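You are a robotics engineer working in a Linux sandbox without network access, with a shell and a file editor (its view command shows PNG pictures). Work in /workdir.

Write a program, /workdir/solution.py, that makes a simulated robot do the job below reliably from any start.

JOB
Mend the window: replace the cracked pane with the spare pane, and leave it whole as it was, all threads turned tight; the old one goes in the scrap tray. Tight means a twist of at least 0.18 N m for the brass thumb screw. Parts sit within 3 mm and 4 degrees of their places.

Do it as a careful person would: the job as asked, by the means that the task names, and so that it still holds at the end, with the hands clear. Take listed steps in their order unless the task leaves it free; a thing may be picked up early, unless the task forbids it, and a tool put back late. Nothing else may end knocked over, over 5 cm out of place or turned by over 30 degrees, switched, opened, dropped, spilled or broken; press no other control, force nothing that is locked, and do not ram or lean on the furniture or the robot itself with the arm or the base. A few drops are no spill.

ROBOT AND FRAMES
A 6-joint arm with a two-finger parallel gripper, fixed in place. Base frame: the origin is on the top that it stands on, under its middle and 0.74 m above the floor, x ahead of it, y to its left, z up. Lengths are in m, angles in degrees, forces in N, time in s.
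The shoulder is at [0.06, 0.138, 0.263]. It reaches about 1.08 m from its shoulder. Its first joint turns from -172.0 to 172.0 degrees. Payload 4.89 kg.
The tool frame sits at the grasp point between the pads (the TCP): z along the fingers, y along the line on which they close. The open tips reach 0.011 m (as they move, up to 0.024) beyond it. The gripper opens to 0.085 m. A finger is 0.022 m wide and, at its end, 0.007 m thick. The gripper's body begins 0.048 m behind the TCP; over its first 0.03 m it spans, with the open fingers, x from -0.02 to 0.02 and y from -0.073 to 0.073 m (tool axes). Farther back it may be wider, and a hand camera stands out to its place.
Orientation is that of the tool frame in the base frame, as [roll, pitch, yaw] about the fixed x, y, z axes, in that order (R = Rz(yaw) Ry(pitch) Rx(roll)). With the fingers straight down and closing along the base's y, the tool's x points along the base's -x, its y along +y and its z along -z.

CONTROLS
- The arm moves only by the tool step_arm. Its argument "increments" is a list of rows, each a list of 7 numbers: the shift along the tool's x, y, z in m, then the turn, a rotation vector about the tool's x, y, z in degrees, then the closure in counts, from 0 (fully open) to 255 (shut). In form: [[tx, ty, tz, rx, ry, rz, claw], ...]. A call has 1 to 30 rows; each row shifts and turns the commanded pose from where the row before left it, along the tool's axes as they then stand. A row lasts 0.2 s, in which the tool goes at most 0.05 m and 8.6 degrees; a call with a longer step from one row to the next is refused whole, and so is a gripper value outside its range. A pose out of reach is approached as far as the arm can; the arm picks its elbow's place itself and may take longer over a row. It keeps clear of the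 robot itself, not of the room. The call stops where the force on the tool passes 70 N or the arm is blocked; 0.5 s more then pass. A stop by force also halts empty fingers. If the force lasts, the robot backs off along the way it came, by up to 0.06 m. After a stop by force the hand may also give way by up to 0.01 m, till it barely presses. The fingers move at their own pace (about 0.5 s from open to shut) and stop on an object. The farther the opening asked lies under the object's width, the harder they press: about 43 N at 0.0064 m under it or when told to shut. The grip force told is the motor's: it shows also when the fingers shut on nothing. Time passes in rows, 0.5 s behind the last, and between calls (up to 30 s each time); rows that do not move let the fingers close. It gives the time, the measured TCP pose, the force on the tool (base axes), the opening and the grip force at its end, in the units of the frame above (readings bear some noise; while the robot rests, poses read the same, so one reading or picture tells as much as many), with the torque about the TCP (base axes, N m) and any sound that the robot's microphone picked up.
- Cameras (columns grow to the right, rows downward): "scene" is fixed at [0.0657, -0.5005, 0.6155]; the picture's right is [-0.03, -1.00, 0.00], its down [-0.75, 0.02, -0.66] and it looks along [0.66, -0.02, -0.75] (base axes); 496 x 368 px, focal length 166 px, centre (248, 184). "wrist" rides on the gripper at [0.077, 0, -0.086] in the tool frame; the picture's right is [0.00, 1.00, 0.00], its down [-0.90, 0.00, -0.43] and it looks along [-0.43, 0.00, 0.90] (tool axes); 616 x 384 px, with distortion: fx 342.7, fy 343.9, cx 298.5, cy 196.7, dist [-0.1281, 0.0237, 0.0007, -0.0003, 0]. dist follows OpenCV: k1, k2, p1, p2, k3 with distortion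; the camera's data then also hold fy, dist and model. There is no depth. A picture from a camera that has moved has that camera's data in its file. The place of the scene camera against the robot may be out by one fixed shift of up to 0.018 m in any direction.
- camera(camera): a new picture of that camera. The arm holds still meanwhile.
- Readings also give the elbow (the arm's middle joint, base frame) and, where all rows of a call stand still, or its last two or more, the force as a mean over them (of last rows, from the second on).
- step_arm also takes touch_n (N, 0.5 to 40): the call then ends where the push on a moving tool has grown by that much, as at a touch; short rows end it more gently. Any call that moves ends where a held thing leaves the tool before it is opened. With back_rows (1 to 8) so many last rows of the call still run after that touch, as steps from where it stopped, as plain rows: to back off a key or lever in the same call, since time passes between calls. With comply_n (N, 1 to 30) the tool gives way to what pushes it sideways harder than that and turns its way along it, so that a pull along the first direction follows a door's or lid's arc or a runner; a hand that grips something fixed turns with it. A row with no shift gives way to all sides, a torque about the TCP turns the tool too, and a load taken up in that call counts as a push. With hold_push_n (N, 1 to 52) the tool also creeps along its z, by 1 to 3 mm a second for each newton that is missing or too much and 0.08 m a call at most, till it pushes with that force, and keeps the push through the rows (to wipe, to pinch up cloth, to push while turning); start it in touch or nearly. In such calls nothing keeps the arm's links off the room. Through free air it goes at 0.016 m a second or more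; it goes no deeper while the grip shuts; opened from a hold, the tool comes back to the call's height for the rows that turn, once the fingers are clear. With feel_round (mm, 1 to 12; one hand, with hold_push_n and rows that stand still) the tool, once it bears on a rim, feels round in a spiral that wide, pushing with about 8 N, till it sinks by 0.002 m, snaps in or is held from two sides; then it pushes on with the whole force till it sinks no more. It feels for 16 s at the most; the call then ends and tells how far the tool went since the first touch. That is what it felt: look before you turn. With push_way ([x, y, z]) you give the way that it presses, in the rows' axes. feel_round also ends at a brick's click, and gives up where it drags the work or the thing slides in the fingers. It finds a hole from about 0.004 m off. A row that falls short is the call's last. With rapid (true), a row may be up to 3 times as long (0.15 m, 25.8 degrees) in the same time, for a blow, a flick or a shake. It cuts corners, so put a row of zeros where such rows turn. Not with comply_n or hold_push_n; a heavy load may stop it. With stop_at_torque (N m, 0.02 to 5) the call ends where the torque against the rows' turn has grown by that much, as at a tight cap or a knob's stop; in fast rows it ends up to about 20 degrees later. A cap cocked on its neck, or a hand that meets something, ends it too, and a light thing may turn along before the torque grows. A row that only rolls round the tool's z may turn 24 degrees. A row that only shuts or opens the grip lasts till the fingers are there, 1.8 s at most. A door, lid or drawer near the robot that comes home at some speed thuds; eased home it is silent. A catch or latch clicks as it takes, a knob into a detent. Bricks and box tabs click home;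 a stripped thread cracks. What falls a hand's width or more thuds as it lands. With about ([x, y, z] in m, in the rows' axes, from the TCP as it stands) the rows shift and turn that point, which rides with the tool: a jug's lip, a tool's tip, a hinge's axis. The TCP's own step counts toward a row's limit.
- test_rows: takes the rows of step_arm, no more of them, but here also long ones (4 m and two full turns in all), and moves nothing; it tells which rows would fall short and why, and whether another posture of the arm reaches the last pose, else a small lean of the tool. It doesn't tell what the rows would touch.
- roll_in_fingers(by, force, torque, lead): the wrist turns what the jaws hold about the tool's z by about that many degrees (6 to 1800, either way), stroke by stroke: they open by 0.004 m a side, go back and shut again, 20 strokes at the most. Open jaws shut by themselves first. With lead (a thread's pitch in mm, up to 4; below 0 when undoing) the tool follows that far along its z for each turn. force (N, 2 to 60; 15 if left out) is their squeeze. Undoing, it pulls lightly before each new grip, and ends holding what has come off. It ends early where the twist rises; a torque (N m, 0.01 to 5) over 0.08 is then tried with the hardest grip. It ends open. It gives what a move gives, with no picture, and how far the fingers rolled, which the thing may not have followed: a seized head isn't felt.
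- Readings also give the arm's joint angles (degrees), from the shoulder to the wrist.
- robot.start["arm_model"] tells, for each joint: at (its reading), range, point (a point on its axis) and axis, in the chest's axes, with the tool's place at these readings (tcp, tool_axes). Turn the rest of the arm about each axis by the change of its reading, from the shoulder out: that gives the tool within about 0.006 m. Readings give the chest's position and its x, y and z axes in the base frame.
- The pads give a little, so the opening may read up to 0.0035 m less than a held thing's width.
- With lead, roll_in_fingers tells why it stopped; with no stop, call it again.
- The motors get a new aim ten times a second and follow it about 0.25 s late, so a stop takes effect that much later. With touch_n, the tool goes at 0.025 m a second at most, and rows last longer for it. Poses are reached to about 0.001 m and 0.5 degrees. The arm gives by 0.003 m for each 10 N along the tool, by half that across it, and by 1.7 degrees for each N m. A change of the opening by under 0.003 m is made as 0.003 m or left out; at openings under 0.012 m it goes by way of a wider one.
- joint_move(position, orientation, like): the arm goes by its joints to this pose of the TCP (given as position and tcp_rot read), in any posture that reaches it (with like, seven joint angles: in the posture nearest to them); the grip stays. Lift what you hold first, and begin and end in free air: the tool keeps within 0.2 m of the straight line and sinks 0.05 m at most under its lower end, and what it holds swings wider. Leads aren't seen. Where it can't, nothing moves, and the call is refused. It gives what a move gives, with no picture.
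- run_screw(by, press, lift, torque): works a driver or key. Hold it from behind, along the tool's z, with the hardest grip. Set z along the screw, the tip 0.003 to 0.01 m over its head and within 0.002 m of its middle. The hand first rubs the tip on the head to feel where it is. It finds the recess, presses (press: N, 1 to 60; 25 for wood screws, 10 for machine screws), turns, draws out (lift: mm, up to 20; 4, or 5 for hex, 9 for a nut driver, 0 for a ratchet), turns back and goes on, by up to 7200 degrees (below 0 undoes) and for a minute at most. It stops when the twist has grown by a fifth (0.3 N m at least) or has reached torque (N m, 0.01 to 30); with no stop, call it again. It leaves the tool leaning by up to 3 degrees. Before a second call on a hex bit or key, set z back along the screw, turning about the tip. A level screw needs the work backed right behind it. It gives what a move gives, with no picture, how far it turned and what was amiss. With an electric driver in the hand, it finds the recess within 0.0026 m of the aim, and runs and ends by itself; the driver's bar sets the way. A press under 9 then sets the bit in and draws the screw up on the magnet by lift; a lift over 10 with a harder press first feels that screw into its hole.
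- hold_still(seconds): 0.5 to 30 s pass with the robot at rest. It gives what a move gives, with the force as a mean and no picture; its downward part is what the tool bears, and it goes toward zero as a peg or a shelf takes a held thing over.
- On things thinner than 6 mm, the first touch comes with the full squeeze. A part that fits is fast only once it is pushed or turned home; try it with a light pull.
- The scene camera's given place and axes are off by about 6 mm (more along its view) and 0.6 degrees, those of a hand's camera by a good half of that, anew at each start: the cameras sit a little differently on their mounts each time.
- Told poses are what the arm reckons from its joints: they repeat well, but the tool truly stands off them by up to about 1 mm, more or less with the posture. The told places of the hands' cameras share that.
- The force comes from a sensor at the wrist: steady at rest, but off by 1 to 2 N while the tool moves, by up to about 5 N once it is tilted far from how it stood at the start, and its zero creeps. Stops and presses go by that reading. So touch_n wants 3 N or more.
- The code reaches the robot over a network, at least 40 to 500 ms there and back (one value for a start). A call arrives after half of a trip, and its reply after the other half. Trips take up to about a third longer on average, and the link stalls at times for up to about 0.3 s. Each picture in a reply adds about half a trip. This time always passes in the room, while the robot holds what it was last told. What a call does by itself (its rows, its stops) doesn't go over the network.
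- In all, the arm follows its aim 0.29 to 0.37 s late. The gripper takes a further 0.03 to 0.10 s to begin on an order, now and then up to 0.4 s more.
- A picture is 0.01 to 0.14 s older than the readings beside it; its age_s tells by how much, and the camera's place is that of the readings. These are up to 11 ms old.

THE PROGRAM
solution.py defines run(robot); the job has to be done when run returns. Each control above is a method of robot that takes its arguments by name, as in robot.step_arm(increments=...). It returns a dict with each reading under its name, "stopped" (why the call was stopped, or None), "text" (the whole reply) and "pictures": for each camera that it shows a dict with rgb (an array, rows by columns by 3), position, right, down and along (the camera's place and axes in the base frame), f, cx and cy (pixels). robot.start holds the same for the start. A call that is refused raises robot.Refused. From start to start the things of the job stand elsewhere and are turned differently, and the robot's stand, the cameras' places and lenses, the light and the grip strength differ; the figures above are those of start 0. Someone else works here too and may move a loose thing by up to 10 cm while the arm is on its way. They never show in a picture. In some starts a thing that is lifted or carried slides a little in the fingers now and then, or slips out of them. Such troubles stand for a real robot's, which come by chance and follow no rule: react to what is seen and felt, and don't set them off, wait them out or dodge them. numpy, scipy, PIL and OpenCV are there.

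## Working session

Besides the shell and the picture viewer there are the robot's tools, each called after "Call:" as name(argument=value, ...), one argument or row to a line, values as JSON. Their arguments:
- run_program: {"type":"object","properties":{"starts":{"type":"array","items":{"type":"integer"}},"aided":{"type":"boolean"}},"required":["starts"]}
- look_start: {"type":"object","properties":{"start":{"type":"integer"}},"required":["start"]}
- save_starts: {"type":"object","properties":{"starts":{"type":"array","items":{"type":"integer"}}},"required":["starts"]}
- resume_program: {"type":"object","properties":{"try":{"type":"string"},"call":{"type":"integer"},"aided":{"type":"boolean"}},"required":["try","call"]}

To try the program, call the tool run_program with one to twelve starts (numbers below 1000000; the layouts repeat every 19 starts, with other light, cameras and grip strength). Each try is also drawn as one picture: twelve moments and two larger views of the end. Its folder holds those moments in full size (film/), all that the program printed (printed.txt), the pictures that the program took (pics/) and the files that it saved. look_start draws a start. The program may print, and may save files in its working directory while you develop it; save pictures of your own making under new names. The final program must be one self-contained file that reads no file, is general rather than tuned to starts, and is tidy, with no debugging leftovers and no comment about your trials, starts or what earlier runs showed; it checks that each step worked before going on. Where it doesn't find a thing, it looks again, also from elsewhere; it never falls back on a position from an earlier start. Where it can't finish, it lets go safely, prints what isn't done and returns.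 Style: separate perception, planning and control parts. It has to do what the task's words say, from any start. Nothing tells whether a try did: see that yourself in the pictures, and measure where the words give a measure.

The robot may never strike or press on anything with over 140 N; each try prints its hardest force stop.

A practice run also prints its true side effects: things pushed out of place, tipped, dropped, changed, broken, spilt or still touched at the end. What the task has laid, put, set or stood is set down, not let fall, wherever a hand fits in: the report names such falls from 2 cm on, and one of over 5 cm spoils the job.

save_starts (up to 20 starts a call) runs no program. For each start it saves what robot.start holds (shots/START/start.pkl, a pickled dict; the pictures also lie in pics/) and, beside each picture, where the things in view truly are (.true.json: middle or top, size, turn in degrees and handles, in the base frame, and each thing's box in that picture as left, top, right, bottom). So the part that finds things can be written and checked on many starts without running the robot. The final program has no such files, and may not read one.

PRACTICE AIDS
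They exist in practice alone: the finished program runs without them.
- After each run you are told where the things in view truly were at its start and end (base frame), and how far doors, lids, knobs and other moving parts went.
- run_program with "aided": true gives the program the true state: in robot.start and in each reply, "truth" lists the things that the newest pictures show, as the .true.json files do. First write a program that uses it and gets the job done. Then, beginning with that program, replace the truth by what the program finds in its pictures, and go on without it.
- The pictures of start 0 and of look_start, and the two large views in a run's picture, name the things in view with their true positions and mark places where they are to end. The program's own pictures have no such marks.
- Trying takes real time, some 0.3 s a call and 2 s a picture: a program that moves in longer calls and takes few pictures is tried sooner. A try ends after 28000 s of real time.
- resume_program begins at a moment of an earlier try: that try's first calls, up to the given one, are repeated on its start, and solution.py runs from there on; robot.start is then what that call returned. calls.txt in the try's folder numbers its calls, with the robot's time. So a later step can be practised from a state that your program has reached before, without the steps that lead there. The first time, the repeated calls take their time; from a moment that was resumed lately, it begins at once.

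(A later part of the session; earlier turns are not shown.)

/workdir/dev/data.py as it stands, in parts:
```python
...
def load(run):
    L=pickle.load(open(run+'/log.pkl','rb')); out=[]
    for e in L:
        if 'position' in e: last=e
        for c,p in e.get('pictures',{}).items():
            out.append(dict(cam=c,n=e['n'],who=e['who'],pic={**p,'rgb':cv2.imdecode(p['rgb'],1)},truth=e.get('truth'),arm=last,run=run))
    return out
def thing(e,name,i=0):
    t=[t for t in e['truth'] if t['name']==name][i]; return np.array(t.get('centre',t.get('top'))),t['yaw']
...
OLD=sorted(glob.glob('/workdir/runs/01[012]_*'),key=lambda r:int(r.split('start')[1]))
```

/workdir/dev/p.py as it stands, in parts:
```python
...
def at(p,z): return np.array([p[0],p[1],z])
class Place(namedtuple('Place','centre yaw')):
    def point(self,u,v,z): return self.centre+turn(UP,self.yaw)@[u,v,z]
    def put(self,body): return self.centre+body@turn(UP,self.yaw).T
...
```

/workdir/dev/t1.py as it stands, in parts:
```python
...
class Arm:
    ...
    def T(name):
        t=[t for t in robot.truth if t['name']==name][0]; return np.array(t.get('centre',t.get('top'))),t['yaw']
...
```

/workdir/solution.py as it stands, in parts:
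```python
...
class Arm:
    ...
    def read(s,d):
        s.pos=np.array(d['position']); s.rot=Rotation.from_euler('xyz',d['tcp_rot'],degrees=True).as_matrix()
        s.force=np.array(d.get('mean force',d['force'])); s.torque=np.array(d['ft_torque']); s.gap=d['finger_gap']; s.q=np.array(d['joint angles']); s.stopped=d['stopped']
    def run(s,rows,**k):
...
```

Call:
run_program(
  starts=[0],
  aided=true,
)

```text
start 0: the program ran to its end; ended at 50 s after 24 calls; force stops 0; side effects: none; picture: runs/013_start0/film.png
truly, at the start (base frame, m): glass pane middle [0.34, -0.58, 0.103], turned 90.0 degrees; spare pane middle [0.314, -0.188, 0.076], turned 100.0 degrees; sash head rail middle [0.34, -0.52, 0.177], turned 90.0 degrees; brass thumb screw middle [0.34, -0.649, 0.185], turned 90.0 degrees; brass thumb screw middle [0.34, -0.391, 0.185], turned 90.0 degrees; cracked pane middle [0.34, -0.46, 0.103], turned 90.0 degrees; tray top [0.32, -0.83, 0.004], turned 90.0 degrees
truly, at the end (base frame, m): glass pane middle [0.34, -0.58, 0.103], turned 90.0 degrees; spare pane middle [0.314, -0.188, 0.076], turned 100.0 degrees; sash head rail middle [0.34, -0.52, 0.177], turned 90.0 degrees; brass thumb screw middle [0.34, -0.649, 0.185], turned 90.0 degrees; cracked pane middle [0.34, -0.46, 0.103], turned 90.0 degrees; tray top [0.32, -0.83, 0.004], turned 90.0 degrees; screw block middle [0.4, -0.23, 0.016], turned 90.0 degrees; pane holder middle [0.313, -0.188, 0.02], turned 100.0 degrees; scrap tray middle [0.32, -0.83, 0.018], turned 90.0 degrees
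hover [ 428.9 -499.6   39.2] [-0.1  0.3  1.1] [-7.  1.  2.] None
t1mm [ 429.1 -500.    23.5] [ 0.2 -0.3  1.3] [3. 5. 1.] stopped in row 19: the force on the tool changed by as much as was asked; the commanded pose now lies on the row's line, as far along as the tool got
still [ 429.1 -499.9   23.5] [ 0.4 -0.1  1. ] [2. 7. 2.] None
up [ 429.  -500.    27.9] [0.5 0.2 0.1] [-2.  8.  0.] None
t.6 [ 429.  -500.1   23.7] [0.6 0.1 0.7] [ 0. 10.  1.] stopped in row 11: the force on the tool changed by as much as was asked; the commanded pose now lies on the row's line, as far along as the tool got
up [ 429.2 -500.    27.7] [ 0.6  0.3 -0.2] [-5. 10.  0.] None
t.6 [ 429.  -499.7   23.6] [ 0.3 -0.3  0.5] [5. 7. 2.] stopped in row 10: the force on the tool changed by as much as was asked; the commanded pose now lies on the row's line, as far along as the tool got
up [ 429.4 -499.8   27.9] [ 0.2  0.1 -0.4] [-2.  4.  2.] None
t.6 [ 429.2 -499.5   23.8] [ 0.2 -0.1  0.2] [0. 4. 1.] stopped in row 10: the force on the tool changed by as much as was asked; the commanded pose now lies on the row's line, as far along as the tool got
press3 [ 429.2 -499.5   23.7] [-0.8  2.   7.3] [9. 9. 1.] None
still [ 429.2 -499.5   23.7] [-0.7  2.   7.2] [ 9. 10.  0.] None
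still [ 429.2 -499.5   23.7] [-0.8  2.   7.3] [8. 8. 0.] None
still [ 429.2 -499.5   23.7] [-0.8  1.9  7.3] [10.  9.  1.] None
tiny [ 429.2 -499.5   23.7] [-0.9  2.   7.4] [8. 8. 3.] None
tiny [ 429.2 -499.5   23.7] [-0.8  1.8  7.2] [11.  8.  1.] None
tiny [ 429.2 -499.5   23.7] [-0.8  1.8  7.2] [10.  9.  1.] None
press1 [ 429.2 -499.5   23.7] [-1.2  2.8  9.6] [ 9. 10.  1.] None
press1 [ 429.2 -499.5   23.7] [-1.7  3.5 12.3] [13. 11.  1.] None
up [ 429.1 -499.6   48.7] [ 0.4 -0.1 -0.5] [ 1.  6. -1.] None
fast [ 430.1 -499.5   23.7] [0.2 0.1 1.4] [0. 8. 1.] stopped in row 7: the force on the tool changed by as much as was asked; the commanded pose now lies on the row's line, as far along as the tool got
up [ 429.8 -499.3   53.8] [ 0.2  0.2 -0.7] [-3.  4.  0.] None
comply [ 429.9 -499.4   23.7] [ 0.2 -0.2  1.1] [5. 5. 0.] stopped in row 10: the force on the tool changed by as much as was asked; the commanded pose now lies on the row's line, as far along as the tool got
up [ 429.8 -499.3   53.7] [ 0.2  0.2 -0.6] [-3.  4. -2.] None
```

```bash
cd /workdir; cat > dev/sol.py <<'E'
"""Mend the window: swap the cracked pane for the spare and screw the head rail down again.

Both thumb screws are undone and stay standing in the head rail, which is set aside with them.
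The cracked pane is drawn out and laid in the scrap tray, the spare is felt into the grooves,
the rail goes back and the screws are turned tight.

Lengths are in m, angles in degrees and forces in N; places are in the base frame.
"""
import itertools
from collections import namedtuple

import cv2
import numpy as np
from scipy import ndimage
from scipy.optimize import least_squares
from scipy.spatial import ConvexHull
from scipy.spatial.transform import Rotation

# ---------------------------------------------------------------- the parts' measures

PANE_WIDTH, PANE_THICKNESS, PANE_HEIGHT = 0.110, 0.004, 0.128
PANE_OFFSET, SCREW_OFFSET = 0.060, 0.129     # from the middle of the sash
SILL, STILE_TOP = 0.0395, 0.162              # what a pane and the rail rest on
PANE_TOP = SILL + PANE_HEIGHT
RAIL_WIDTH, RAIL_HEIGHT = 0.028, 0.030
HEAD_RADIUS, HEAD_THICKNESS = 0.014, 0.009
HEAD_MIDDLE, HEAD_CROWN = 0.045, 0.051       # of a tight screw, over the rail's underside
THREAD_LENGTH, THREAD_PITCH = 0.006, 0.001
HOLDER_FLOOR, HOLDER_TOP = 0.0125, 0.040
TRAY_LENGTH, TRAY_WIDTH, TRAY_HEIGHT = 0.200, 0.170, 0.035
TRAY_WALL, TRAY_FLOOR = 0.003, 0.004
TIGHT, WELL_TIGHT = 0.18, 0.30               # N m


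class Unfinished(Exception):
    """A step could not be done."""


class Slipped(Unfinished):
    """What the fingers held has left them."""


# ---------------------------------------------------------------- geometry

UP = np.array([0.0, 0.0, 1.0])


def wrap(angle, period=360):
    return (angle + period / 2) % period - period / 2


def level(heading):
    return np.array([np.cos(np.radians(heading)), np.sin(np.radians(heading)), 0.0])


def bearing(vector):
    return np.degrees(np.arctan2(vector[1], vector[0]))


def turn(axis, angle):
    return Rotation.from_rotvec(np.radians(angle) * np.asarray(axis, float)).as_matrix()


def turn_between(first, second):
    """The rotation vector from one orientation to another, in the first one's axes."""
    return Rotation.from_matrix(first.T @ second).as_rotvec(degrees=True)


def at(point, height):
    return np.array([point[0], point[1], height], float)


def grid(xs, ys, zs):
    return np.stack(np.meshgrid(xs, ys, zs, indexing="ij"), -1).squeeze()


def box(length, width, bottom, top):
    return grid([-length / 2, length / 2], [-width / 2, width / 2], [bottom, top]).reshape(-1, 3)


class Place(namedtuple("Place", "centre yaw")):
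    """Where a thing stands: the point of the bench under its middle and its long side's heading."""

    def put(self, points):
        """Points given along, across and up from this place, in the base frame."""
        return self.centre + np.asarray(points, float) @ turn(UP, self.yaw).T

    def local(self, points):
        return (points - self.centre) @ turn(UP, self.yaw)

    def near(self, other, distance, angle):
        return (np.linalg.norm(self.centre - other.centre) < distance
                and abs(wrap(self.yaw - other.yaw, 180)) < angle)

    def midway(self, other):
        return Place((self.centre + other.centre) / 2, self.yaw + wrap(other.yaw - self.yaw, 180) / 2)


def place_between(first, second):
    return Place(at((first + second) / 2, 0), bearing(first - second))


# ---------------------------------------------------------------- perception

HEAD_BODY = np.array([at(HEAD_RADIUS * level(angle), side * HEAD_THICKNESS / 2)
                      for angle in range(0, 360, 10) for side in (-1, 1)])
SPARE_BODY = box(PANE_WIDTH, PANE_THICKNESS, HOLDER_TOP, HOLDER_FLOOR + PANE_HEIGHT)
TRAY_BODY = box(TRAY_LENGTH, TRAY_WIDTH, 0, TRAY_HEIGHT)
SIGHT = 1.2     # things farther from the robot are no part of the job


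class Blob:
    """A patch of one colour in a picture; its rim is the part of its outline that is not dented."""

    def __init__(self, outline):
        self.area = cv2.contourArea(outline)
        self.hull = cv2.convexHull(outline)
        self.rim = outline[beyond(self.hull[:, 0], outline) > -2]
        moments = cv2.moments(self.hull)
        self.middle = np.array([moments["m10"], moments["m01"]]) / moments["m00"]


def beyond(corners, pixels):
    """How far the pixels lie outside the convex hull of the corners."""
    sides = ConvexHull(corners, qhull_options="QJ").equations
    return (pixels @ sides[:, :2].T + sides[:, 2]).max(axis=1)


def blobs(cue, least_area):
    """The patches where the cue is positive, traced to a third of a pixel."""
    mask = (cv2.resize(cue, None, fx=3, fy=3) > 0).astype(np.uint8)
    outlines = [(line[::1 + len(line) // 150, 0].astype(np.float32) - 1) / 3
                for line in cv2.findContours(mask, cv2.RETR_EXTERNAL, cv2.CHAIN_APPROX_NONE)[0]]
    return [Blob(outline) for outline in outlines if cv2.contourArea(outline) > least_area]


class View:
    """A picture freed of distortion, with its tints measured against that of the bench's wood."""

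    def __init__(self, picture, mount=(0.0,) * 6, wood=None):
        rgb = np.asarray(picture["rgb"], np.float32)
        lens = np.array([[picture["f"], 0, picture["cx"]],
                         [0, picture.get("fy", picture["f"]), picture["cy"]], [0, 0, 1.0]])
        self.lens = lens + [[0, 0, 50], [0, 0, 30], [0, 0, 0]]
        maps = cv2.initUndistortRectifyMap(lens, np.array(picture.get("dist", [0] * 5), float), None,
                                           self.lens, (rgb.shape[1] + 100, rgb.shape[0] + 60), cv2.CV_32F)
        rgb = cv2.GaussianBlur(cv2.remap(rgb, *maps, cv2.INTER_LINEAR), (0, 0), 0.6)
        r, g, b = cv2.split(np.log(rgb + 6))
        brown = (g > 3.7) & (r - g > 0.1) & (r - g < 0.5)
        self.wood = wood or (np.median((r - g)[brown]), np.median((g - b)[brown]))
        self.red, self.yellow, self.light = r - g - self.wood[0], g - b - self.wood[1], g
        self.told_eye = np.array(picture["position"])
        self.told_axes = np.column_stack([picture[axis] for axis in ("right", "down", "along")])
        self.remount(mount)

    def remount(self, mount):
        """Correct the camera's told pose by a shift and a turn (radians) in its own axes."""
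        self.eye = self.told_eye + self.told_axes @ mount[:3]
        self.axes = self.told_axes @ Rotation.from_rotvec(mount[3:]).as_matrix()
        return self

    def project(self, points):
        ahead = (points - self.eye) @ self.axes @ self.lens.T
        return ahead[..., :2] / np.maximum(ahead[..., 2:], 1e-3)

    def point_at(self, pixel, height):
        ray = self.axes @ np.linalg.solve(self.lens, [*pixel, 1.0])
        return self.eye + ray * (height - self.eye[2]) / min(ray[2], -1e-3)

    def sample(self, image, points):
        rows_and_columns = np.moveaxis(self.project(points), -1, 0)[::-1]
        return ndimage.map_coordinates(image.astype(float), rows_and_columns, order=1)

    def misfit(self, body, blob):
        return beyond(self.project(body), blob.rim)

    def overlap(self, body, blob):
        """The share that a body's silhouette and a blob have in common."""
        hull = cv2.convexHull(self.project(body).astype(np.float32))
        common = cv2.intersectConvexConvex(hull, blob.hull)[0]
        return min(common, blob.area) / (cv2.contourArea(hull) + cv2.contourArea(blob.hull) - common)


def find_heads(view, height):
    """The brass heads that may be at that height, as (likeness, middle, blob)."""
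    heads = []
    for blob in blobs(np.minimum(view.yellow - 0.33, view.light - 3.0), 6):
        blob.area = cv2.contourArea(blob.hull)      # a glint takes a bite out of the patch
        middle = view.point_at(blob.middle, height)
        if np.linalg.norm(middle) < SIGHT and view.overlap(middle + HEAD_BODY, blob) > 0.4:
            fit = least_squares(lambda xy: view.misfit(at(xy, height) + HEAD_BODY, blob), middle[:2],
                                loss="soft_l1", x_scale=0.001)
            middle = at(fit.x, height)
            heads.append((view.overlap(middle + HEAD_BODY, blob), middle, blob))
    return heads


def find_rail(view, head_height):
    """The head rail's place: two brass heads the right way apart, with a pale bar between them."""
    found = []
    for (like_a, a, _), (like_b, b, _) in itertools.combinations(find_heads(view, head_height), 2):
        place = place_between(a, b)
        bar = place.put(grid(np.linspace(-0.1, 0.1, 21), 0, head_height - HEAD_MIDDLE + 0.9 * RAIL_HEIGHT))
        pale = view.sample(view.red < -0.08, bar).mean()
        spacing = abs(np.linalg.norm(a - b) / (2 * SCREW_OFFSET) - 1)
        if spacing < 0.12 and pale > 0.6:
            found.append((like_a + like_b + pale - 3 * spacing, place))
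    return best(found)


def best(scored):
    return max(scored, key=lambda pair: pair[0], default=(0, None))[1]


def match_body(view, body, patches, likeness):
    """The place at which a body standing on the bench best explains one of the patches."""
    found = []
    for blob in patches:
        centre = at(view.point_at(blob.middle, body[:, 2].mean()), 0)
        if np.linalg.norm(centre) > SIGHT:
            continue
        rough, yaw = max((view.overlap(Place(centre, yaw).put(body), blob), yaw) for yaw in range(0, 180, 6))
        if rough > 0.4:
            fit = least_squares(lambda x: view.misfit(Place(at(x, 0), x[2]).put(body), blob),
                                [*centre[:2], yaw], loss="soft_l1", x_scale=[0.001, 0.001, 1], max_nfev=40)
            place = Place(at(fit.x, 0), fit.x[2])
            found.append((view.overlap(place.put(body), blob), place))
    return best([pair for pair in found if pair[0] > likeness])


def find_tray(view):
    red = np.minimum(view.red - 0.3, view.red - view.yellow - 0.2)
    bridged = cv2.morphologyEx(red, cv2.MORPH_CLOSE, np.ones((1, 25)))      # across a pane in the hand
    return match_body(view, TRAY_BODY, blobs(bridged, 200), 0.88)


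def find_spare(view, sash):
    """A pane standing apart from the sash: a greenish patch with wood round most of it."""
    green = np.minimum.reduce([view.yellow - view.red - 0.11, view.yellow + 0.21, view.light - 3.5])
    green = cv2.dilate(cv2.GaussianBlur(green, (0, 0), 1.2), np.ones((9, 9)))
    patches = []
    for blob in blobs(np.minimum(-view.red - 0.13, green), 150):
        along, across, _ = sash.local(view.point_at(blob.middle, SPARE_BODY[:, 2].mean()))
        on_wood = ndimage.map_coordinates(view.red, blob.rim.T[::-1], order=1) > -0.18
        if on_wood.mean() > 0.6 and (abs(along) > 0.15 or abs(across) > 0.06):
            patches.append(blob)
    return match_body(view, SPARE_BODY, patches, 0.83)


def calibrate(views, sash):
    """The wrist camera's true mount and the sash's exact place, from the heads seen from many sides."""
    height = STILE_TOP + HEAD_MIDDLE
    screws = sash.put(grid([SCREW_OFFSET, -SCREW_OFFSET], 0, height))
    seen = [(view, index, blob) for view in views for likeness, middle, blob in find_heads(view, height)
            for index in (0, 1) if likeness > 0.7 and np.linalg.norm(middle - screws[index]) < 0.03]
    if min(sum(index == screw for _, index, _ in seen) for screw in (0, 1)) < 3:
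        return None

    def misfit(x):
        outlines = [view.remount(x[:6]).misfit(at(x[6 + 2 * index:], height) + HEAD_BODY, blob)
                    for view, index, blob in seen]
        return np.concatenate(outlines + [x[:3] / 0.003, x[3:6] / 0.006])

    fit = least_squares(misfit, [0] * 6 + [*screws[:, :2].ravel()], loss="soft_l1", x_scale=0.001)
    first, second = fit.x[6:8], fit.x[8:10]
    if np.median(abs(fit.fun)) > 1.0 or abs(np.linalg.norm(first - second) - 2 * SCREW_OFFSET) > 0.003:
        return None
    return fit.x[:6], place_between(first, second)


def opening(sash, side):
    """Points all over the glass on that side of the sash."""
    return sash.put(grid(side * PANE_OFFSET + np.linspace(-0.04, 0.04, 81), 0, np.linspace(0.065, 0.145, 81)))


def crack_strength(view, sash, side):
    """How strongly thin, dark, slanting lines show in a pane."""
    light = ndimage.gaussian_filter(view.sample(view.light, opening(sash, side)), 0.7)
    dark = np.minimum(*(cv2.morphologyEx(light, cv2.MORPH_BLACKHAT, np.ones(shape))
                        for shape in ((7, 1), (1, 9))))
    return np.sort(dark.ravel())[-400:].mean()


def pane_lies_in(view, tray):
    floor = tray.put(grid(np.linspace(-0.09, 0.09, 30), np.linspace(-0.075, 0.075, 25), TRAY_FLOOR))
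    return view.sample((view.red < 0.2) & (view.light > 3.5), floor).mean() > 0.3


def bare_wood(views, points):
    """Which points of the bench some view shows as bare wood."""
    return np.any([view.sample((abs(view.red) < 0.1) & (abs(view.yellow) < 0.1) & (view.light > 3.5), points) > 0.5
                   for view in views], axis=0)


def foot_offset(view, foot, rot):
    """How far along the tool's x the foot of a pane held over bare wood lies off its expected place."""
    steps = np.arange(-0.02, 0.015, 0.0002)
    points = foot + grid(PANE_WIDTH / 2 + steps, np.linspace(-0.004, 0.004, 41), 0) @ rot.T
    glass = ndimage.uniform_filter(-view.sample(view.red, points), (3, 13)).max(axis=1) > 0.13
    end = np.argmax(np.cumsum(glass - 0.5))
    return steps[end] if 10 < end < len(steps) - 10 else None


class Eyes:
    """The two cameras; the wrist camera's views are kept."""

    def __init__(self, robot):
        self.robot, self.mount, self.wood, self.views = robot, np.zeros(6), None, []

    def scene(self):
        return View(self.robot.camera(camera="scene")["pictures"]["scene"])

    def wrist(self):
        self.views.append(View(self.robot.camera(camera="wrist")["pictures"]["wrist"], self.mount, self.wood))
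        return self.views[-1]

    def adopt(self, mount):
        self.mount, self.wood = mount, tuple(np.median([view.wood for view in self.views], axis=0))
        for view in self.views:
            view.remount(mount)


# ---------------------------------------------------------------- planning

FIRST_AXIS = np.array([0.06, 0.0, 0.0])
SIDESTEP = 0.135                    # of the tool from the plane in which the arm swings
WRIST_LENGTH, WRIST_REACH = 0.242, 0.915
LOOKING_REACH = (0.27, 0.83)
WRIST_TWIST = 160                   # the last joint is used this far either way
CRUISE = 0.31                       # the hand, even with a pane in it, clears the sash at this height


def hand(heading, pitch=0.0, lean=0.0):
    """The orientation with the fingers down and the camera's side of the hand toward the heading."""
    return turn(UP, heading) @ np.diag([1.0, -1.0, -1.0]) @ turn([0, 1, 0], pitch) @ turn([1, 0, 0], lean)


def to_polar(point):
    """The first joint's angle, the arm's stretch and the height that put the tool at a point."""
    arm = at(point - FIRST_AXIS, 0)
    stretch = np.sqrt(max(arm @ arm - SIDESTEP ** 2, 0.0))
    return np.array([wrap(bearing(arm) - bearing([stretch, SIDESTEP])), stretch, point[2]])


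def from_polar(swing, stretch, height):
    return FIRST_AXIS + turn(UP, swing) @ [stretch, SIDESTEP, height]


def twist_for(point, heading):
    return wrap(to_polar(point)[0] + 180 - heading)


def heading_for(point, twist):
    return to_polar(point)[0] + 180 - twist


def easy_heading(point, yaw):
    """Of the two headings along a line, the one that twists the wrist less."""
    return heading_for(point, wrap(twist_for(point, yaw), 180))


def viewpoint(spot, heading, height, back=0.0, pitch=0.0):
    """A pose within reach from which the wrist camera looks at a spot from the heading's side."""
    swing, stretch, _ = to_polar(spot + back * level(heading))
    point = from_polar(swing, np.clip(stretch, *LOOKING_REACH), height)
    twist = np.clip(twist_for(point, heading), -WRIST_TWIST, WRIST_TWIST)
    return point, hand(heading_for(point, twist), pitch)


def sweep_viewpoints(spot):
    """High poses over a spot and to both sides of it."""
    for swing, twist in itertools.product((0, 20, -20), (0, 90, -90)):
        point = from_polar(np.clip(to_polar(spot)[0] + swing, -165, 165), 0.55, 0.48)
        yield viewpoint(point, heading_for(point, twist), point[2])


def calibration_viewpoints(sash):
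    """Poses that show both heads from afar and each of them from near by, from several sides."""
    across = easy_heading(sash.centre, sash.yaw + 90)
    yield viewpoint(sash.centre, across + 180, 0.45, 0.03)
    yield viewpoint(sash.centre, across, 0.36, 0.02)
    for side in (1, -1):
        screw = sash.put([side * SCREW_OFFSET, 0, 0])
        for twist in (-120, 0, 120):
            yield viewpoint(screw, heading_for(screw, side * twist), 0.27)


def survey_viewpoints(sash):
    """Poses from which the bench round the sash is seen piece by piece."""
    for along, side in ((0.27, 1), (0.27, -1), (0, -1), (0, 1), (-0.27, 1), (-0.27, -1)):
        yield viewpoint(sash.put([along, 0, 0]), sash.yaw + 90 * side, 0.38, 0.06)
    for side in (-1, 1):
        yield viewpoint(sash.put([0.2 * side, 0, 0]), sash.yaw + 90 + 90 * side, 0.42)


def swing_path(start, goal, step):
    """Poses on an arc round the first joint, easing in and out; the wrist never passes its stop."""
    first, last = to_polar(start[0]), to_polar(goal[0])
    wrist_first = turn_between(hand(first[0] + 180), start[1])
    wrist_last = turn_between(hand(last[0] + 180), goal[1])

    def pose(share):
        polar = first + share * (last - first)
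        return from_polar(*polar), hand(polar[0] + 180) @ turn(wrist_first + share * (wrist_last - wrist_first), 1)

    coarse = [pose(share) for share in np.linspace(0, 1, 11)]
    rows = 10 * max(max(np.linalg.norm(b[0] - a[0]) / step, np.linalg.norm(turn_between(a[1], b[1])) / 8)
                    for a, b in zip(coarse, coarse[1:]))
    phases = np.linspace(0, np.pi, 2 + int(rows * np.pi / 2))[1:]
    return [pose((1 - np.cos(phase)) / 2) for phase in phases]


def straight_path(start, goal, step):
    shift, spin = goal[0] - start[0], turn_between(start[1], goal[1])
    rows = 1 + int(max(np.linalg.norm(shift) / step, np.linalg.norm(spin) / 8))
    return [(start[0] + shift * row / rows, start[1] @ turn(spin, row / rows)) for row in range(1, rows + 1)]


def choose_parking(views, sash, spare):
    """A bare stretch of bench beside the sash with room for the rail and the hand."""
    found = []
    for along, across in itertools.product((0, 0.04, -0.04), (0.14, -0.14, 0.19, -0.19)):
        place = Place(sash.put([along, across, 0]), sash.yaw)
        needed = place.put(grid(np.linspace(-0.165, 0.165, 34), np.linspace(-0.05, 0.05, 11), 0))
        around = place.put(grid(np.linspace(-0.25, 0.25, 26), np.sign(across) * np.linspace(0, 0.15, 9), 0))
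        room = np.linalg.norm(needed - spare.centre, axis=-1).min()
        if room > 0.06 and 0.33 < to_polar(place.centre)[1] < 0.8 and bare_wood(views, needed).mean() > 0.98:
            found.append((bare_wood(views, around).mean() + min(room, 0.2) - 3 * (abs(along) + abs(across)), place))
    return best(found)


def fingertip(gap):
    """How far the fingertips reach beyond the TCP at an opening."""
    return 0.024 - 0.057 * (1 - np.sqrt(1 - (gap / 0.114 - 0.11) ** 2))


def plan_laying(tray, foot):
    """How to lay a pane flat: the pose that stands it, leaning, at the tray's far wall, and the poses
    and openings with which the lower finger then lets its top down and draws out from under it."""
    inward = level(tray.yaw) * np.sign(level(tray.yaw) @ (FIRST_AXIS - tray.centre))
    wall = at(tray.centre - inward * (TRAY_LENGTH / 2 - TRAY_WALL), TRAY_FLOOR)
    heading = easy_heading(tray.centre, tray.yaw + 90)
    side = np.sign(hand(heading)[:, 1] @ inward)
    for lean in range(15, 36):
        rot = hand(heading, lean=side * lean)
        stand = wall + 0.009 * inward - rot @ foot
        if to_polar(stand - WRIST_LENGTH * rot[:, 2])[1] < WRIST_REACH:
            break
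    poses, gaps = [], []
    for share in np.linspace(0, 1, 16)[1:]:
        slope = np.radians(70 - 66 * share)
        tip = wall + np.interp(share, [0, 0.5, 1], [0.098, 0.110, 0.117]) * (np.cos(slope) * inward + np.sin(slope) * UP)
        gaps.append(min(0.06, 0.012 + 0.12 * share))
        poses.append((tip - rot @ [0, side * gaps[-1] / 2, fingertip(gaps[-1])], rot))
    poses += [(poses[-1][0] + 0.002 * row * inward, rot) for row in range(1, 13)]
    return (stand, rot), poses, gaps + gaps[-1:] * 12


class SlotSearch:
    """Where a slot most likely lies off its expected place, given where a part would not go in."""

    def __init__(self):
        steps = np.linspace(-0.004, 0.004, 41)
        self.offsets = grid(steps, steps, 0)
        self.odds = (1 + (np.linalg.norm(self.offsets, axis=-1) / 0.0012) ** 2) ** -2

    def aim(self):
        return self.offsets.reshape(-1, 3)[ndimage.uniform_filter(self.odds, 5).argmax()]

    def rule_out(self, offset):
        distance = np.linalg.norm(self.offsets - at(offset, 0), axis=-1)
        self.odds *= 1 - 0.9 * np.exp(-(distance / 0.0006) ** 4)


# ---------------------------------------------------------------- control

FULL_GAP = 0.0852
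GIVE_PER_NEWTON, GIVE_PER_NEWTON_METRE = 0.00015, 1.7
CLEAR_OF_HEAD, LIGHT_ON_HEAD = 2 * HEAD_RADIUS + 0.010, 2 * HEAD_RADIUS - 0.004


class Arm:
    """Moves the hand and keeps its latest readings."""

    def __init__(self, robot):
        self.robot, self.closure, self.held_gap = robot, 0, None
        self.read(robot.start)
        self.tare()

    def read(self, reply):
        self.pos = np.array(reply["position"])
        self.rot = Rotation.from_euler("xyz", reply["tcp_rot"], degrees=True).as_matrix()
        self.wrench = np.array([*reply.get("mean force", reply["force"]), *reply["ft_torque"]])
        self.gap, self.twist, self.stopped = reply["finger_gap"], reply["joint angles"][-1], reply["stopped"]

    def tare(self):
        self.zero = self.wrench

    @property
    def force(self):
        return (self.wrench - self.zero)[:3]

    @property
    def torque(self):
        return (self.wrench - self.zero)[3:]

    def point(self, offset):
        """Where a point that rides with the tool is now."""
        return self.pos + self.rot @ offset

    def row(self, shift=(0, 0, 0), spin=(0, 0, 0), gap=None):
        """One row for step_arm; an opening holds for the rows made after it too."""
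        if gap is not None:
            self.closure = round(255 * (1 - gap / FULL_GAP))
        return [*map(float, shift), *map(float, spin), int(self.closure)]

    def run(self, rows, **stops):
        """Run the rows; False if they were stopped on the way."""
        for first in range(0, len(rows), 30):
            self.read(self.robot.step_arm(increments=rows[first:first + 30], **stops))
            if self.held_gap and (self.gap < 0.3 * self.held_gap or "left the tool" in (self.stopped or "")):
                self.held_gap = None
                raise Slipped("it slipped out of the fingers")
            if self.stopped:
                return False
        return True

    def follow(self, poses, gaps=None, **stops):
        """Go through the poses; a stop that was not asked for is an error."""
        rows = [self.row(a[1].T @ (b[0] - a[0]), turn_between(a[1], b[1]), gap)
                for a, b, gap in zip([(self.pos, self.rot)] + poses, poses, gaps or itertools.repeat(None))]
        arrived = self.run(rows, **stops)
        if not arrived and not stops:
            raise Unfinished(f"the arm was held up ({self.stopped})")
        return arrived

    def line(self, point, rot=None, step=0.025, **stops):
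        goal = (point, self.rot if rot is None else rot)
        return self.follow(straight_path((self.pos, self.rot), goal, step), **stops)

    def rise(self, height):
        if self.pos[2] < height - 0.005:
            swing, stretch, _ = to_polar(self.pos)
            goal = from_polar(swing, min(stretch, LOOKING_REACH[1]), height)
            self.follow(swing_path((self.pos, self.rot), (goal, self.rot), 0.03))

    def travel(self, point, rot):
        """Go to a pose through free air, gaining any height first."""
        self.rise(min(point[2], CRUISE))
        self.follow(swing_path((self.pos, self.rot), (point, rot), 0.03 if self.held_gap else 0.045))

    def settle(self, point, rot, offset=(0, 0, 0), tries=5):
        """Bring a point that rides with the tool exactly over its place."""
        for _ in range(tries):
            self.line(point - rot @ offset, rot, step=0.015)
            if (np.linalg.norm((self.point(offset) - point)[:2]) < 0.0004
                    and abs(turn_between(self.rot, rot)[2]) < 0.25):
                break

    def lower(self, height, touch, step=0.004):
        """Go straight down to a height; False if something was touched before."""
        return self.line(at(self.pos, height), step=step, touch_n=touch)

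    def open(self, gap=FULL_GAP):
        self.held_gap = None
        self.run([self.row(gap=gap)])

    def reach_down(self, point, rot, gap):
        """Come down on a pose from above with the fingers that far apart; False if they meet something."""
        self.travel(at(point, max(self.pos[2], point[2] + 0.05)), rot)
        self.open(gap)
        self.travel(point + 0.05 * UP, rot)
        if not self.line(point, rot, step=0.005, touch_n=8):
            return False
        self.settle(point, rot)
        return True

    def pick(self, point, heading, width):
        """Grip a thing of that width from above; without it the hand goes back up."""
        if self.reach_down(point, hand(heading), width + 0.03):
            self.tare()
            self.run([self.row(gap=0)] * 2)
            if self.gap > 0.001 and abs(self.gap - width) < 0.004:
                self.held_gap = self.gap
                return True
        self.let_go()
        return False

    def let_go(self):
        """Open gently and go up clear of everything."""
        self.open(min(self.gap + 0.006, FULL_GAP))
        self.open(min(self.gap + 0.025, FULL_GAP))
        self.rise(CRUISE)
        self.open()

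    def give_way(self):
        """Yield to what pushes the hand sideways or twists it."""
        push = at(self.force, 0)
        if np.linalg.norm(push) > 2 or np.linalg.norm(self.torque) > 0.2:
            self.run([self.row(GIVE_PER_NEWTON * push @ self.rot, GIVE_PER_NEWTON_METRE * self.torque @ self.rot)])

    def slide(self, height, touch):
        """Move the held part up or down in its guide; False if it will not go that far."""
        stalls = 0
        for _ in range(20):
            before = self.pos[2]
            if abs(height - before) < 0.002 or stalls == 2:
                break
            self.line(self.pos + np.clip(height - before, -0.045, 0.045) * UP, step=0.004, touch_n=touch)
            self.give_way()
            stalls = stalls + 1 if abs(self.pos[2] - before) < 0.001 else 0
        return abs(height - self.pos[2]) < 0.002

    def feel_into(self, mouth, rot, foot, touch, tries):
        """Dab the held part's foot at a slot's mouth, here and there, until it sinks in."""
        search, hover = SlotSearch(), 0.014
        for _ in range(tries):
            self.settle(mouth + search.aim() + hover * UP, rot, foot, tries=4)
            self.tare()
            self.line(mouth + search.aim() - 0.009 * UP - rot @ foot, rot, step=0.0008, touch_n=touch)
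            reached = self.point(foot) - mouth
            if reached[2] < -0.0036:
                return True
            search.rule_out(reached)
            hover = reached[2] + 0.004
            self.line(self.pos + 0.004 * UP)
        return False

    def feel_height(self, top, heading):
        """How far a surface lies above its expected place, felt with the shut fingertips."""
        point = top + fingertip(0) * UP
        self.travel(at(point, max(self.pos[2], point[2] + 0.03)), hand(heading))
        self.open(0)
        self.line(point + 0.015 * UP)
        self.lower(point[2] - 0.006, touch=6, step=0.0015)
        excess = self.pos[2] - point[2]
        self.line(point + 0.04 * UP)
        return excess

    def wind_back(self, point, way):
        """Open round a head and twist the wrist to where a stroke that way (1: in, -1: out) begins."""
        angle = -way * WRIST_TWIST - self.twist
        count = 1 + int(abs(angle) / 23.9)
        self.run([self.row(gap=CLEAR_OF_HEAD)] + [self.row(spin=(0, 0, angle / count))] * count)
        self.settle(point, hand(heading_for(point, -way * WRIST_TWIST)), tries=1)
        self.tare()

    def screw(self, angle, gap, rate=23.0, press=0.0, **stops):
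        """Grip a head and turn it, following its thread; False if the turn was stopped."""
        count = int(np.ceil(abs(angle) / rate))
        rows = [self.row(gap=gap)] + [self.row((0, 0, press))] * bool(press)
        rows += [self.row((0, 0, THREAD_PITCH * angle / 360 / count), (0, 0, angle / count))] * count
        return self.run(rows + [self.row((0, 0, -press))] * bool(press), **stops)

    def comes_along(self):
        """Whether what the fingers grip follows a light pull."""
        before = self.pos[2]
        self.run([self.row((0, 0, -0.003))] + [self.row()] * 2)
        loose = self.force[2] > -3 and self.pos[2] - before > 0.0015
        self.run([self.row((0, 0, 0.003))])
        return loose


# ---------------------------------------------------------------- the job

SCREW_GRIP = STILE_TOP + HEAD_MIDDLE + 0.015            # the TCP's height when the pads hold a head
RAIL_GRIP, OLD_PANE_GRIP, SPARE_GRIP = 0.027, 0.121, 0.112      # the TCP's height over each part's foot
RAIL_CARRY = 0.235
ATTEMPTS = 4


class Mending:
    """The steps of the job, each of which checks its result."""

    def __init__(self, robot):
        self.arm, self.eyes = Arm(robot), Eyes(robot)
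        self.sash = self.spare = self.tray = self.rail = self.parking = None
        self.cracked = None         # the cracked pane's side of the sash: 1 or -1
        self.foot = None            # the middle of the held part's lower edge, in the tool frame
        self.put_away = None        # sets the held part down safely
        self.faults = []

    # -- looking

    def look(self, pose):
        self.arm.travel(*pose)
        return self.eyes.wrist()

    def seek(self, name, find, views=()):
        """Find a thing in the given views, else in new ones from all round the sash."""
        def fresh():
            yield self.eyes.scene()
            yield from map(self.look, survey_viewpoints(self.sash))
            yield self.eyes.scene()

        for place in map(find, itertools.chain(views, fresh())):
            if place:
                return place
        raise Unfinished(f"the {name} is nowhere to be seen")

    def measure(self, name, find, place, back, both_sides=True):
        """A loose thing's place as it is now, seen from close by; it is sought anew if it has gone."""
        earlier = None
        for count in range(6):
            heading = easy_heading(place.centre, place.yaw + 90) + 180 * ((count + both_sides) % 2)
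            seen = find(self.look(viewpoint(place.centre, heading, CRUISE, back + 0.02 * (count // 2))))
            if seen and not both_sides:
                return seen
            if seen and earlier and seen.near(earlier, 0.005, 3):
                return seen.midway(earlier)
            earlier, place = seen or earlier, seen or self.seek(name, find)
        raise Unfinished(f"the {name} could not be made out clearly")

    def find_spare(self, view):
        return find_spare(view, self.sash)

    def find_sash(self):
        def views():
            scene = self.eyes.scene()
            yield scene
            tray = find_tray(scene)
            for pose in sweep_viewpoints(tray.centre if tray else scene.point_at(scene.lens[:2, 2], 0)):
                yield self.look(pose)
                yield self.eyes.scene()

        self.arm.rise(0.36)
        for view in views():
            rough = find_rail(view, STILE_TOP + HEAD_MIDDLE)
            if rough:
                above = viewpoint(rough.centre, easy_heading(rough.centre, rough.yaw + 90), 0.42, 0.03)
                rough = find_rail(self.look(above), STILE_TOP + HEAD_MIDDLE)
            exact = rough and calibrate([self.look(pose) for pose in calibration_viewpoints(rough)], rough)
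            if exact:
                self.eyes.adopt(exact[0])
                return exact[1]
        raise Unfinished("the window is nowhere to be seen")

    def find_crack(self):
        strength = np.zeros(2)
        across = easy_heading(self.sash.centre, self.sash.yaw + 90)
        for back, heading in itertools.product((0.10, 0.07), (across, across + 180)):
            view = self.look(viewpoint(self.sash.centre, heading, 0.26, back, pitch=-15))
            strength += [crack_strength(view, self.sash, side) for side in (1, -1)]
            if strength.max() > 2 * strength.min():
                return (1, -1)[strength.argmax()]
        raise Unfinished("neither pane shows a clear crack")

    def survey(self):
        self.sash = self.find_sash()
        self.cracked = self.find_crack()
        self.tray = self.seek("scrap tray", find_tray, self.eyes.views[::-1])
        self.spare = self.seek("spare pane", self.find_spare, self.eyes.views[::-1])

    # -- screws

    def reach_screw(self, side, way):
        point = self.sash.put([side * SCREW_OFFSET, 0, SCREW_GRIP])
        if not self.arm.reach_down(point, hand(heading_for(point, -way * WRIST_TWIST)), CLEAR_OF_HEAD + 0.008):
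            raise Unfinished("something is in the way of a thumb screw")
        return point

    def leave_screw(self):
        self.arm.open(CLEAR_OF_HEAD + 0.008)
        self.arm.rise(SCREW_GRIP + 0.05)

    def undo_screw(self, side):
        """Turn a screw out of its thread and leave it standing in the rail."""
        point = self.reach_screw(side, -1)
        for stroke in range(16):
            self.arm.wind_back(point, -1)
            self.arm.screw(-2 * WRIST_TWIST, LIGHT_ON_HEAD if stroke % 8 else 0)
            if self.arm.comes_along():
                return self.leave_screw()
        raise Unfinished("a thumb screw does not come out")

    def start_screw(self, side):
        """Turn a loose screw until its thread has taken."""
        point = self.reach_screw(side, 1)
        for stroke in range(6):
            self.arm.wind_back(point, 1)
            self.arm.screw(2 * WRIST_TWIST, LIGHT_ON_HEAD, press=0.001 + 0.0004 * stroke, stop_at_torque=0.25)
            if stroke and not self.arm.comes_along():
                return self.leave_screw()
        raise Unfinished("a thumb screw's thread does not take")

    def tighten_screw(self, side):
        """Run a screw down with a light grip and pull it tight with a hard one; the twist it bore."""
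        point, twists = self.reach_screw(side, 1), [0.0]
        for _ in range(8):
            self.arm.wind_back(point, 1)
            if not self.arm.screw(2 * WRIST_TWIST, LIGHT_ON_HEAD, stop_at_torque=0.25):
                break
        for _ in range(ATTEMPTS):
            self.arm.wind_back(point, 1)
            for _ in range(15):
                self.arm.screw(20, 0, rate=5)
                twists.append(self.arm.torque[2])
                if sum(twists[-3:]) / 3 > WELL_TIGHT:
                    break
            borne = max(np.mean(twists[-3:]), np.median(twists[-8:]))
            if borne > TIGHT + 0.03:
                break
        self.leave_screw()
        return borne

    def undo_screws(self):
        for side in (-1, 1):
            self.undo_screw(side)

    def fasten_screws(self):
        for side in (-1, 1):
            self.start_screw(side)
        for side in (1, -1):
            crown = self.sash.put([side * SCREW_OFFSET, 0, STILE_TOP + HEAD_CROWN])
            for again in (False, True):
                if again:
                    self.undo_screw(side)
                    self.start_screw(side)
                twist = self.tighten_screw(side)
                down = self.arm.feel_height(crown, heading_for(crown, self.arm.twist)) < 0.0025
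                if down:
                    break
            if twist < TIGHT or not down:
                self.faults.append("a thumb screw is not tight on the rail")

    # -- rail and panes

    def pick(self, place, floor, grip, width, put_away):
        """Grip the part that stands at a place on a floor of that height."""
        if not self.arm.pick(at(place.centre, floor + grip), easy_heading(place.centre, place.yaw), width):
            return False
        self.foot = (at(place.centre, floor) - self.arm.pos) @ hand(bearing(self.arm.rot[:, 0])) * [1, 0, 1]
        self.put_away = put_away
        return True

    def along(self, place):
        """The hand's orientation that lines the held part up with a place, turning it the short way."""
        now = bearing(self.arm.rot[:, 0])
        heading = now + wrap(place.yaw - now, 180)
        return hand(heading + 180 * (abs(twist_for(place.centre, heading)) > WRIST_TWIST))

    def persist(self, attempt, failure):
        """Repeat an attempt, also after a slip, until it tells of success."""
        for _ in range(ATTEMPTS):
            try:
                if attempt():
                    return
            except Slipped:
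                self.arm.let_go()
        raise Unfinished(failure)

    def park_rail(self):
        rot = self.along(self.parking)
        self.arm.travel(at(self.parking.centre, RAIL_CARRY), rot)
        self.arm.travel(at(self.parking.centre, RAIL_GRIP + 0.06), rot)
        self.arm.lower(RAIL_GRIP - 0.006, touch=7, step=0.003)
        self.rail = Place(at(self.arm.point(self.foot), 0), bearing(self.arm.rot[:, 0]))
        self.arm.let_go()

    def try_rail_off(self):
        across = easy_heading(self.sash.centre, self.sash.yaw + 90)
        self.arm.open()
        views = [self.look(viewpoint(self.sash.centre, heading, 0.36)) for heading in (across + 180, across)]
        self.parking = choose_parking(views, self.sash, self.spare)
        self.rail = find_rail(views[0], HEAD_MIDDLE + THREAD_LENGTH) or find_rail(views[1], HEAD_MIDDLE + THREAD_LENGTH)
        if self.rail:       # it has slipped onto the bench and stands there
            self.parking = self.parking or self.rail
            return True
        if not self.parking:
            raise Unfinished("there is no room to set the rail down")
        if not self.pick(self.sash, STILE_TOP, RAIL_GRIP, RAIL_WIDTH, self.arm.let_go):
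            return False
        if not self.arm.slide(self.arm.pos[2] + 0.02, touch=15):
            self.arm.lower(STILE_TOP + RAIL_GRIP, touch=7)
            self.arm.let_go()
            self.undo_screws()
            return False
        self.put_away = self.park_rail
        self.park_rail()
        return True

    def try_rail_on(self):
        seen = self.measure("head rail", lambda view: find_rail(view, HEAD_MIDDLE + THREAD_LENGTH), self.rail, 0.02)
        if not seen.near(self.rail, 0.002, 1.5):      # loose heads tell its place less well than the hand did
            self.rail = self.parking = seen
        if not self.pick(self.rail, 0, RAIL_GRIP, RAIL_WIDTH, self.park_rail):
            return False
        rot = self.along(self.sash)
        self.arm.travel(at(self.sash.centre, RAIL_CARRY), rot)
        if not self.arm.feel_into(at(self.sash.centre, PANE_TOP), rot, self.foot, touch=7, tries=12):
            self.park_rail()
            return False
        self.arm.let_go()
        return True

    def remove_rail(self):
        self.persist(self.try_rail_off, "the rail does not come off")

    def refit_rail(self):
        self.persist(self.try_rail_on, "the rail does not go over the panes")
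        heading = easy_heading(self.sash.centre, self.sash.yaw + 90)
        for along in (-0.04, 0.04):
            if abs(self.arm.feel_height(self.sash.put([along, 0, STILE_TOP + RAIL_HEIGHT]), heading)) > 0.003:
                raise Unfinished("the rail does not sit on the sash")

    @property
    def slot(self):
        return Place(self.sash.put([self.cracked * PANE_OFFSET, 0, 0]), self.sash.yaw)

    def lay_in_tray(self):
        for _ in range(ATTEMPTS):
            self.tray = self.measure("scrap tray", find_tray, self.tray, 0.05, both_sides=False)
            (stand, rot), poses, gaps = plan_laying(self.tray, self.foot)
            self.arm.travel(self.arm.pos, rot)
            self.arm.travel(stand + 0.06 * UP, rot)
            self.arm.line(stand - 0.005 * UP, rot, step=0.0025, touch_n=3.5)
            if self.arm.pos[2] < stand[2] + 0.02:
                self.arm.held_gap = None
                self.arm.follow(poses, gaps)
                self.arm.line(self.arm.pos + 0.08 * UP)
                return self.arm.let_go()
        raise Unfinished("the pane does not reach the tray's floor")

    def try_old_pane(self):
        if not self.pick(self.slot, SILL, OLD_PANE_GRIP, PANE_THICKNESS, self.push_pane_home):
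            return False
        if not self.arm.slide(STILE_TOP + OLD_PANE_GRIP + 0.015, touch=15):
            self.push_pane_home()
            return False
        self.put_away = self.lay_in_tray
        self.lay_in_tray()
        return True

    def scrap_old_pane(self):
        self.persist(self.try_old_pane, "the cracked pane does not come out")
        self.tray = self.measure("scrap tray", find_tray, self.tray, 0.05, both_sides=False)
        if not pane_lies_in(self.eyes.views[-1], self.tray):
            self.faults.append("the cracked pane does not lie in the scrap tray")

    def push_pane_home(self):
        self.arm.slide(SILL + self.foot[2] - 0.005, touch=8)
        self.arm.let_go()

    def return_spare(self):
        rot = self.along(self.spare)
        self.arm.travel(at(self.spare.centre, CRUISE), rot)
        if self.arm.feel_into(at(self.spare.centre, HOLDER_TOP), rot, self.foot, touch=3, tries=20):
            self.arm.slide(HOLDER_FLOOR + self.foot[2], touch=6)
        self.arm.let_go()

    def find_foot(self, rot):
        """Hold the pane over the bare strip beside the sash and see where its foot is."""
        side = np.sign(self.sash.local(self.parking.centre)[1])
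        for across in (0.085 * side, -0.085 * side):
            view = self.look((self.slot.put([0, across, CRUISE]), rot))
            offset = foot_offset(view, self.arm.point(self.foot), self.arm.rot)
            if offset is not None:
                return self.foot + [offset, 0, 0]
        return self.foot

    def try_spare(self):
        self.spare = self.measure("spare pane", self.find_spare, self.spare, 0.01)
        if not self.pick(self.spare, HOLDER_FLOOR, SPARE_GRIP, PANE_THICKNESS, self.return_spare):
            return False
        self.arm.line(self.arm.pos + 0.04 * UP, step=0.008)
        rot = self.along(self.slot)
        for _ in range(ATTEMPTS):
            foot = self.find_foot(rot)
            self.arm.travel(at(self.slot.centre, CRUISE), rot)
            if self.arm.feel_into(at(self.slot.centre, STILE_TOP), rot, foot, touch=3, tries=15):
                self.put_away = self.push_pane_home
                self.push_pane_home()
                return True
        self.return_spare()
        return False

    def fit_spare(self):
        self.persist(self.try_spare, "the spare pane does not go into the grooves")
        top = at(self.slot.centre, PANE_TOP)
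        if abs(self.arm.feel_height(top, easy_heading(top, self.sash.yaw))) > 0.003:
            raise Unfinished("the spare pane does not sit on the sill")

    def withdraw(self):
        """Set down whatever is held and take the hand clear."""
        if self.arm.held_gap:
            self.put_away()
        self.arm.let_go()


def run(robot):
    job = Mending(robot)
    steps = [("find the window, the spare pane and the tray", job.survey),
             ("undo the thumb screws", job.undo_screws),
             ("take the head rail off", job.remove_rail),
             ("lay the cracked pane in the scrap tray", job.scrap_old_pane),
             ("fit the spare pane", job.fit_spare),
             ("put the head rail back", job.refit_rail),
             ("tighten the thumb screws", job.fasten_screws)]
    for index, (_, step) in enumerate(steps):
        try:
            step()
        except (Unfinished, robot.Refused) as trouble:
            job.faults.append(f"{'; '.join(name for name, _ in steps[index:])} ({trouble})")
            break
    try:
        job.withdraw()
    except (Unfinished, robot.Refused) as trouble:
        job.faults.append(f"take the hand clear ({trouble})")
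    for fault in job.faults:
        print("Not done:", fault)
    if not job.faults:
        print("The window is mended.")
E
cat > dev/mk.sh <<'E'
cd /workdir; cat dev/sol.py dev/log.py > solution.py; python3 -c "import solution"
E
sh dev/mk.sh
cat > /tmp/a.py <<'E'
import sys; sys.path.insert(0,'dev')
from data import *; from sol import *
np.set_printoptions(precision=1,suppress=True,linewidth=220)
def err(p,c,y):
    if p is None: return None
    d=turn(UP,y).T@(p.centre-at(c,0))*1e3; return np.array([d[0],d[1],wrap(p.yaw-y,180)])
for r in OLD:
    E=load(r); s=View(E[0]['pic']); T=thing(E[2],'sash head rail'); print(r[-7:],err(find_rail(s,.207),*T),end=' ')
    V=[View(e['pic']) for e in E[2:12]]; ro=find_rail(V[0],.207); m,sash=calibrate(V,ro); print(err(sash,*T),end=' ')
    for v in V: v.remount(m)
    f=lambda p,T: '-' if p is None else int(np.linalg.norm(err(p,*T)[:2]))
    S=thing(E[4],'spare pane')
    print('sp',*[f(find_spare(v,sash),S) for v in [s]+V],'tr',*[f(find_tray(v),thing(E[2],'tray')) for v in [s]+V+[View(e['pic'],m) for e in E[19:22:2]]],end=' ')
    p=choose_parking(V,sash,Place(at(S[0],0),S[1])); print(err(p,*T))
E
time python3 /tmp/a.py
```

```text
_start1 [2.9 7.7 0.1] [-0.  -0.1  0. ] sp 6 3 2 - - - - 0 - - - tr 12 3 - - - - - - - 2 - 0 3 [   0.  -140.1    0. ]
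_start2 [ 8.3  6.  -1.1] [ 0.4 -0.4 -0.1] sp 7 1 - 0 - - - - - - - tr 18 0 - - - - - - - - - 1 0 [   0.3 -140.4   -0.1]
_start3 None [-0.1  0.7 -0. ] sp - - - - - - - - - - - tr 13 3 - - - - - - - 3 - 2 2 [  -0.1 -139.3   -0. ]
_start4 [-7.1 14.2  0.8] [ 0.3 -0.6  0. ] sp - - - - - - - - 1 - - tr 9 2 - - - - - - - 1 - 0 0 [   0.3 -140.6    0. ]
_start5 None [-0.4 -0.1  0.1] sp 10 - - - - - - 0 2 - - tr - 2 - - - - - - - 1 - 1 0 [  -0.2 -140.1    0.1]
_start6 [ 3.9 10.8  0.6] [-0.1 -0.3 -0.1] sp - 1 - - - - - 8 - - - tr 13 0 - - - - - - - 0 - 0 1 [  -0.3 -140.3   -0.1]
_start7 None [-0.   0.2 -0. ] sp - - - - - - - - 2 - - tr 8 4 - - - - - - - 3 - 2 1 [  -0.  -139.8   -0. ]
_start8 [ 5.2 15.5  0.2] [ 1.3  0.3 -0. ] sp - - - - - - - 2 - - - tr 22 1 - - - - - - - 2 - 1 1 [   1.2 -139.7   -0. ]
_start9 [ 2.4 -5.7  0.1] [-0.8  1.3 -0. ] sp - - - 0 - - - - - - - tr 3 4 - - - - - - - 4 - 2 2 [  -0.9 -138.7   -0. ]
start10 [  1.8 -14.2   0.1] [-0.   0.5  0.1] sp - - - - - - - 1 0 - - tr 15 3 - - - - - - - 0 - 2 2 [   0.1 -139.5    0.1]
start11 [-5.   9.9 -0. ] [-0.2  0.4  0.1] sp 9 - - - - - - 2 - - - tr 12 3 - - - - - - - 0 - 1 1 [  -0.1 -139.6    0.1]
start12 [ 9.7 14.7  0. ] [-0.7 -0.1  0. ] sp 25 0 - 0 - - - - - - - tr 18 0 - - - - - - - - - 0 1 None
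start13 [ -5.9 -20.   -0.4] [ 0.3  0.2 -0.1] sp 20 - - 1 - - - - 1 - - tr 18 2 - - - - - - - 1 - 1 1 [   0.2 -139.8   -0.1]
start14 None [ 0.7 -0.2  0. ] sp - - - - - - - - 4 - - tr 17 1 - - - - - - - 0 - 1 1 [   0.7 -140.2    0. ]
start15 [ 5.1 -5.   0.9] [-0.   0.3  0. ] sp 2 - - - - - - 0 - - - tr 13 2 - - - - - - - 2 - 0 2 [   0.  -139.7    0. ]
start16 None [1.  0.2 0. ] sp - - - - - 1 - 3 2 - - tr 4 1 - - - - - - - 1 - 1 1 [   1.1 -139.8    0. ]
start17 [  0.3 -10.2   0.5] [ 0.4 -0.  -0. ] sp 11 - - - - - - - - - - tr - 2 - - - - - - - 0 - [   0.4 -140.    -0. ]
start18 None [0. 0. 0.] sp 5 1 - 1 - - - 0 - - - tr 5 3 - - - - - - - 1 - 1 2 [   0. -140.    0.]
start19 [ 7.9 10.8 -0.5] [-0.5 -0.1  0. ] sp - - - - - 1 - - 10 - - tr 15 2 - - - - - - - 2 - [  -0.4 -140.1    0. ]
start20 [-7.   0.4 -0.4] [-0.2  0.4 -0.1] sp 7 2 2 - - - - 0 0 - - tr 13 1 - - - - - - - 1 - 0 2 [  -0.3 -139.6   -0.1]
start21 [  5.8 -27.9  -0.5] [ 0.1 -0.5 -0. ] sp 34 - - 0 - - - - - - - tr 21 0 - - - - - - - - - - - [   0.  -140.5   -0. ]
start25 [ 1.1 -5.2 -0.1] [-0.1  0.5 -0.1] sp - 0 - 0 - - - 1 - - - tr 8 0 - - - - - - - 1 - 0 1 [  -0.2 -139.5   -0.1]
start26 [-0.9 20.1  0.6] [-0.7 -0.3  0. ] sp 24 - - - - - - - 1 - - tr 20 2 - - - - - - - 1 - 1 2 [  -0.7 -140.3    0. ]
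start28 [-7.6  2.8  0.2] [ 0.6 -0.4 -0. ] sp - - - 1 - - - - - - - tr - 2 - - - - - - - 0 - 1 2 [   0.5 -140.4   -0. ]
start29 [10.8 -3.  -0.5] [0.2 0.  0. ] sp - - - 1 - - - 1 0 - - tr 12 2 - - - - - - - 1 - 2 1 [   0.2 -140.     0. ]
start31 [ -8.9 -12.9  -0.3] [-0.1 -0.4 -0. ] sp 19 0 - 1 - - - - - - - tr 10 1 - - - - - - - - - 0 1 None
real	0m23.694s
user	0m29.672s
sys	0m0.833s
```

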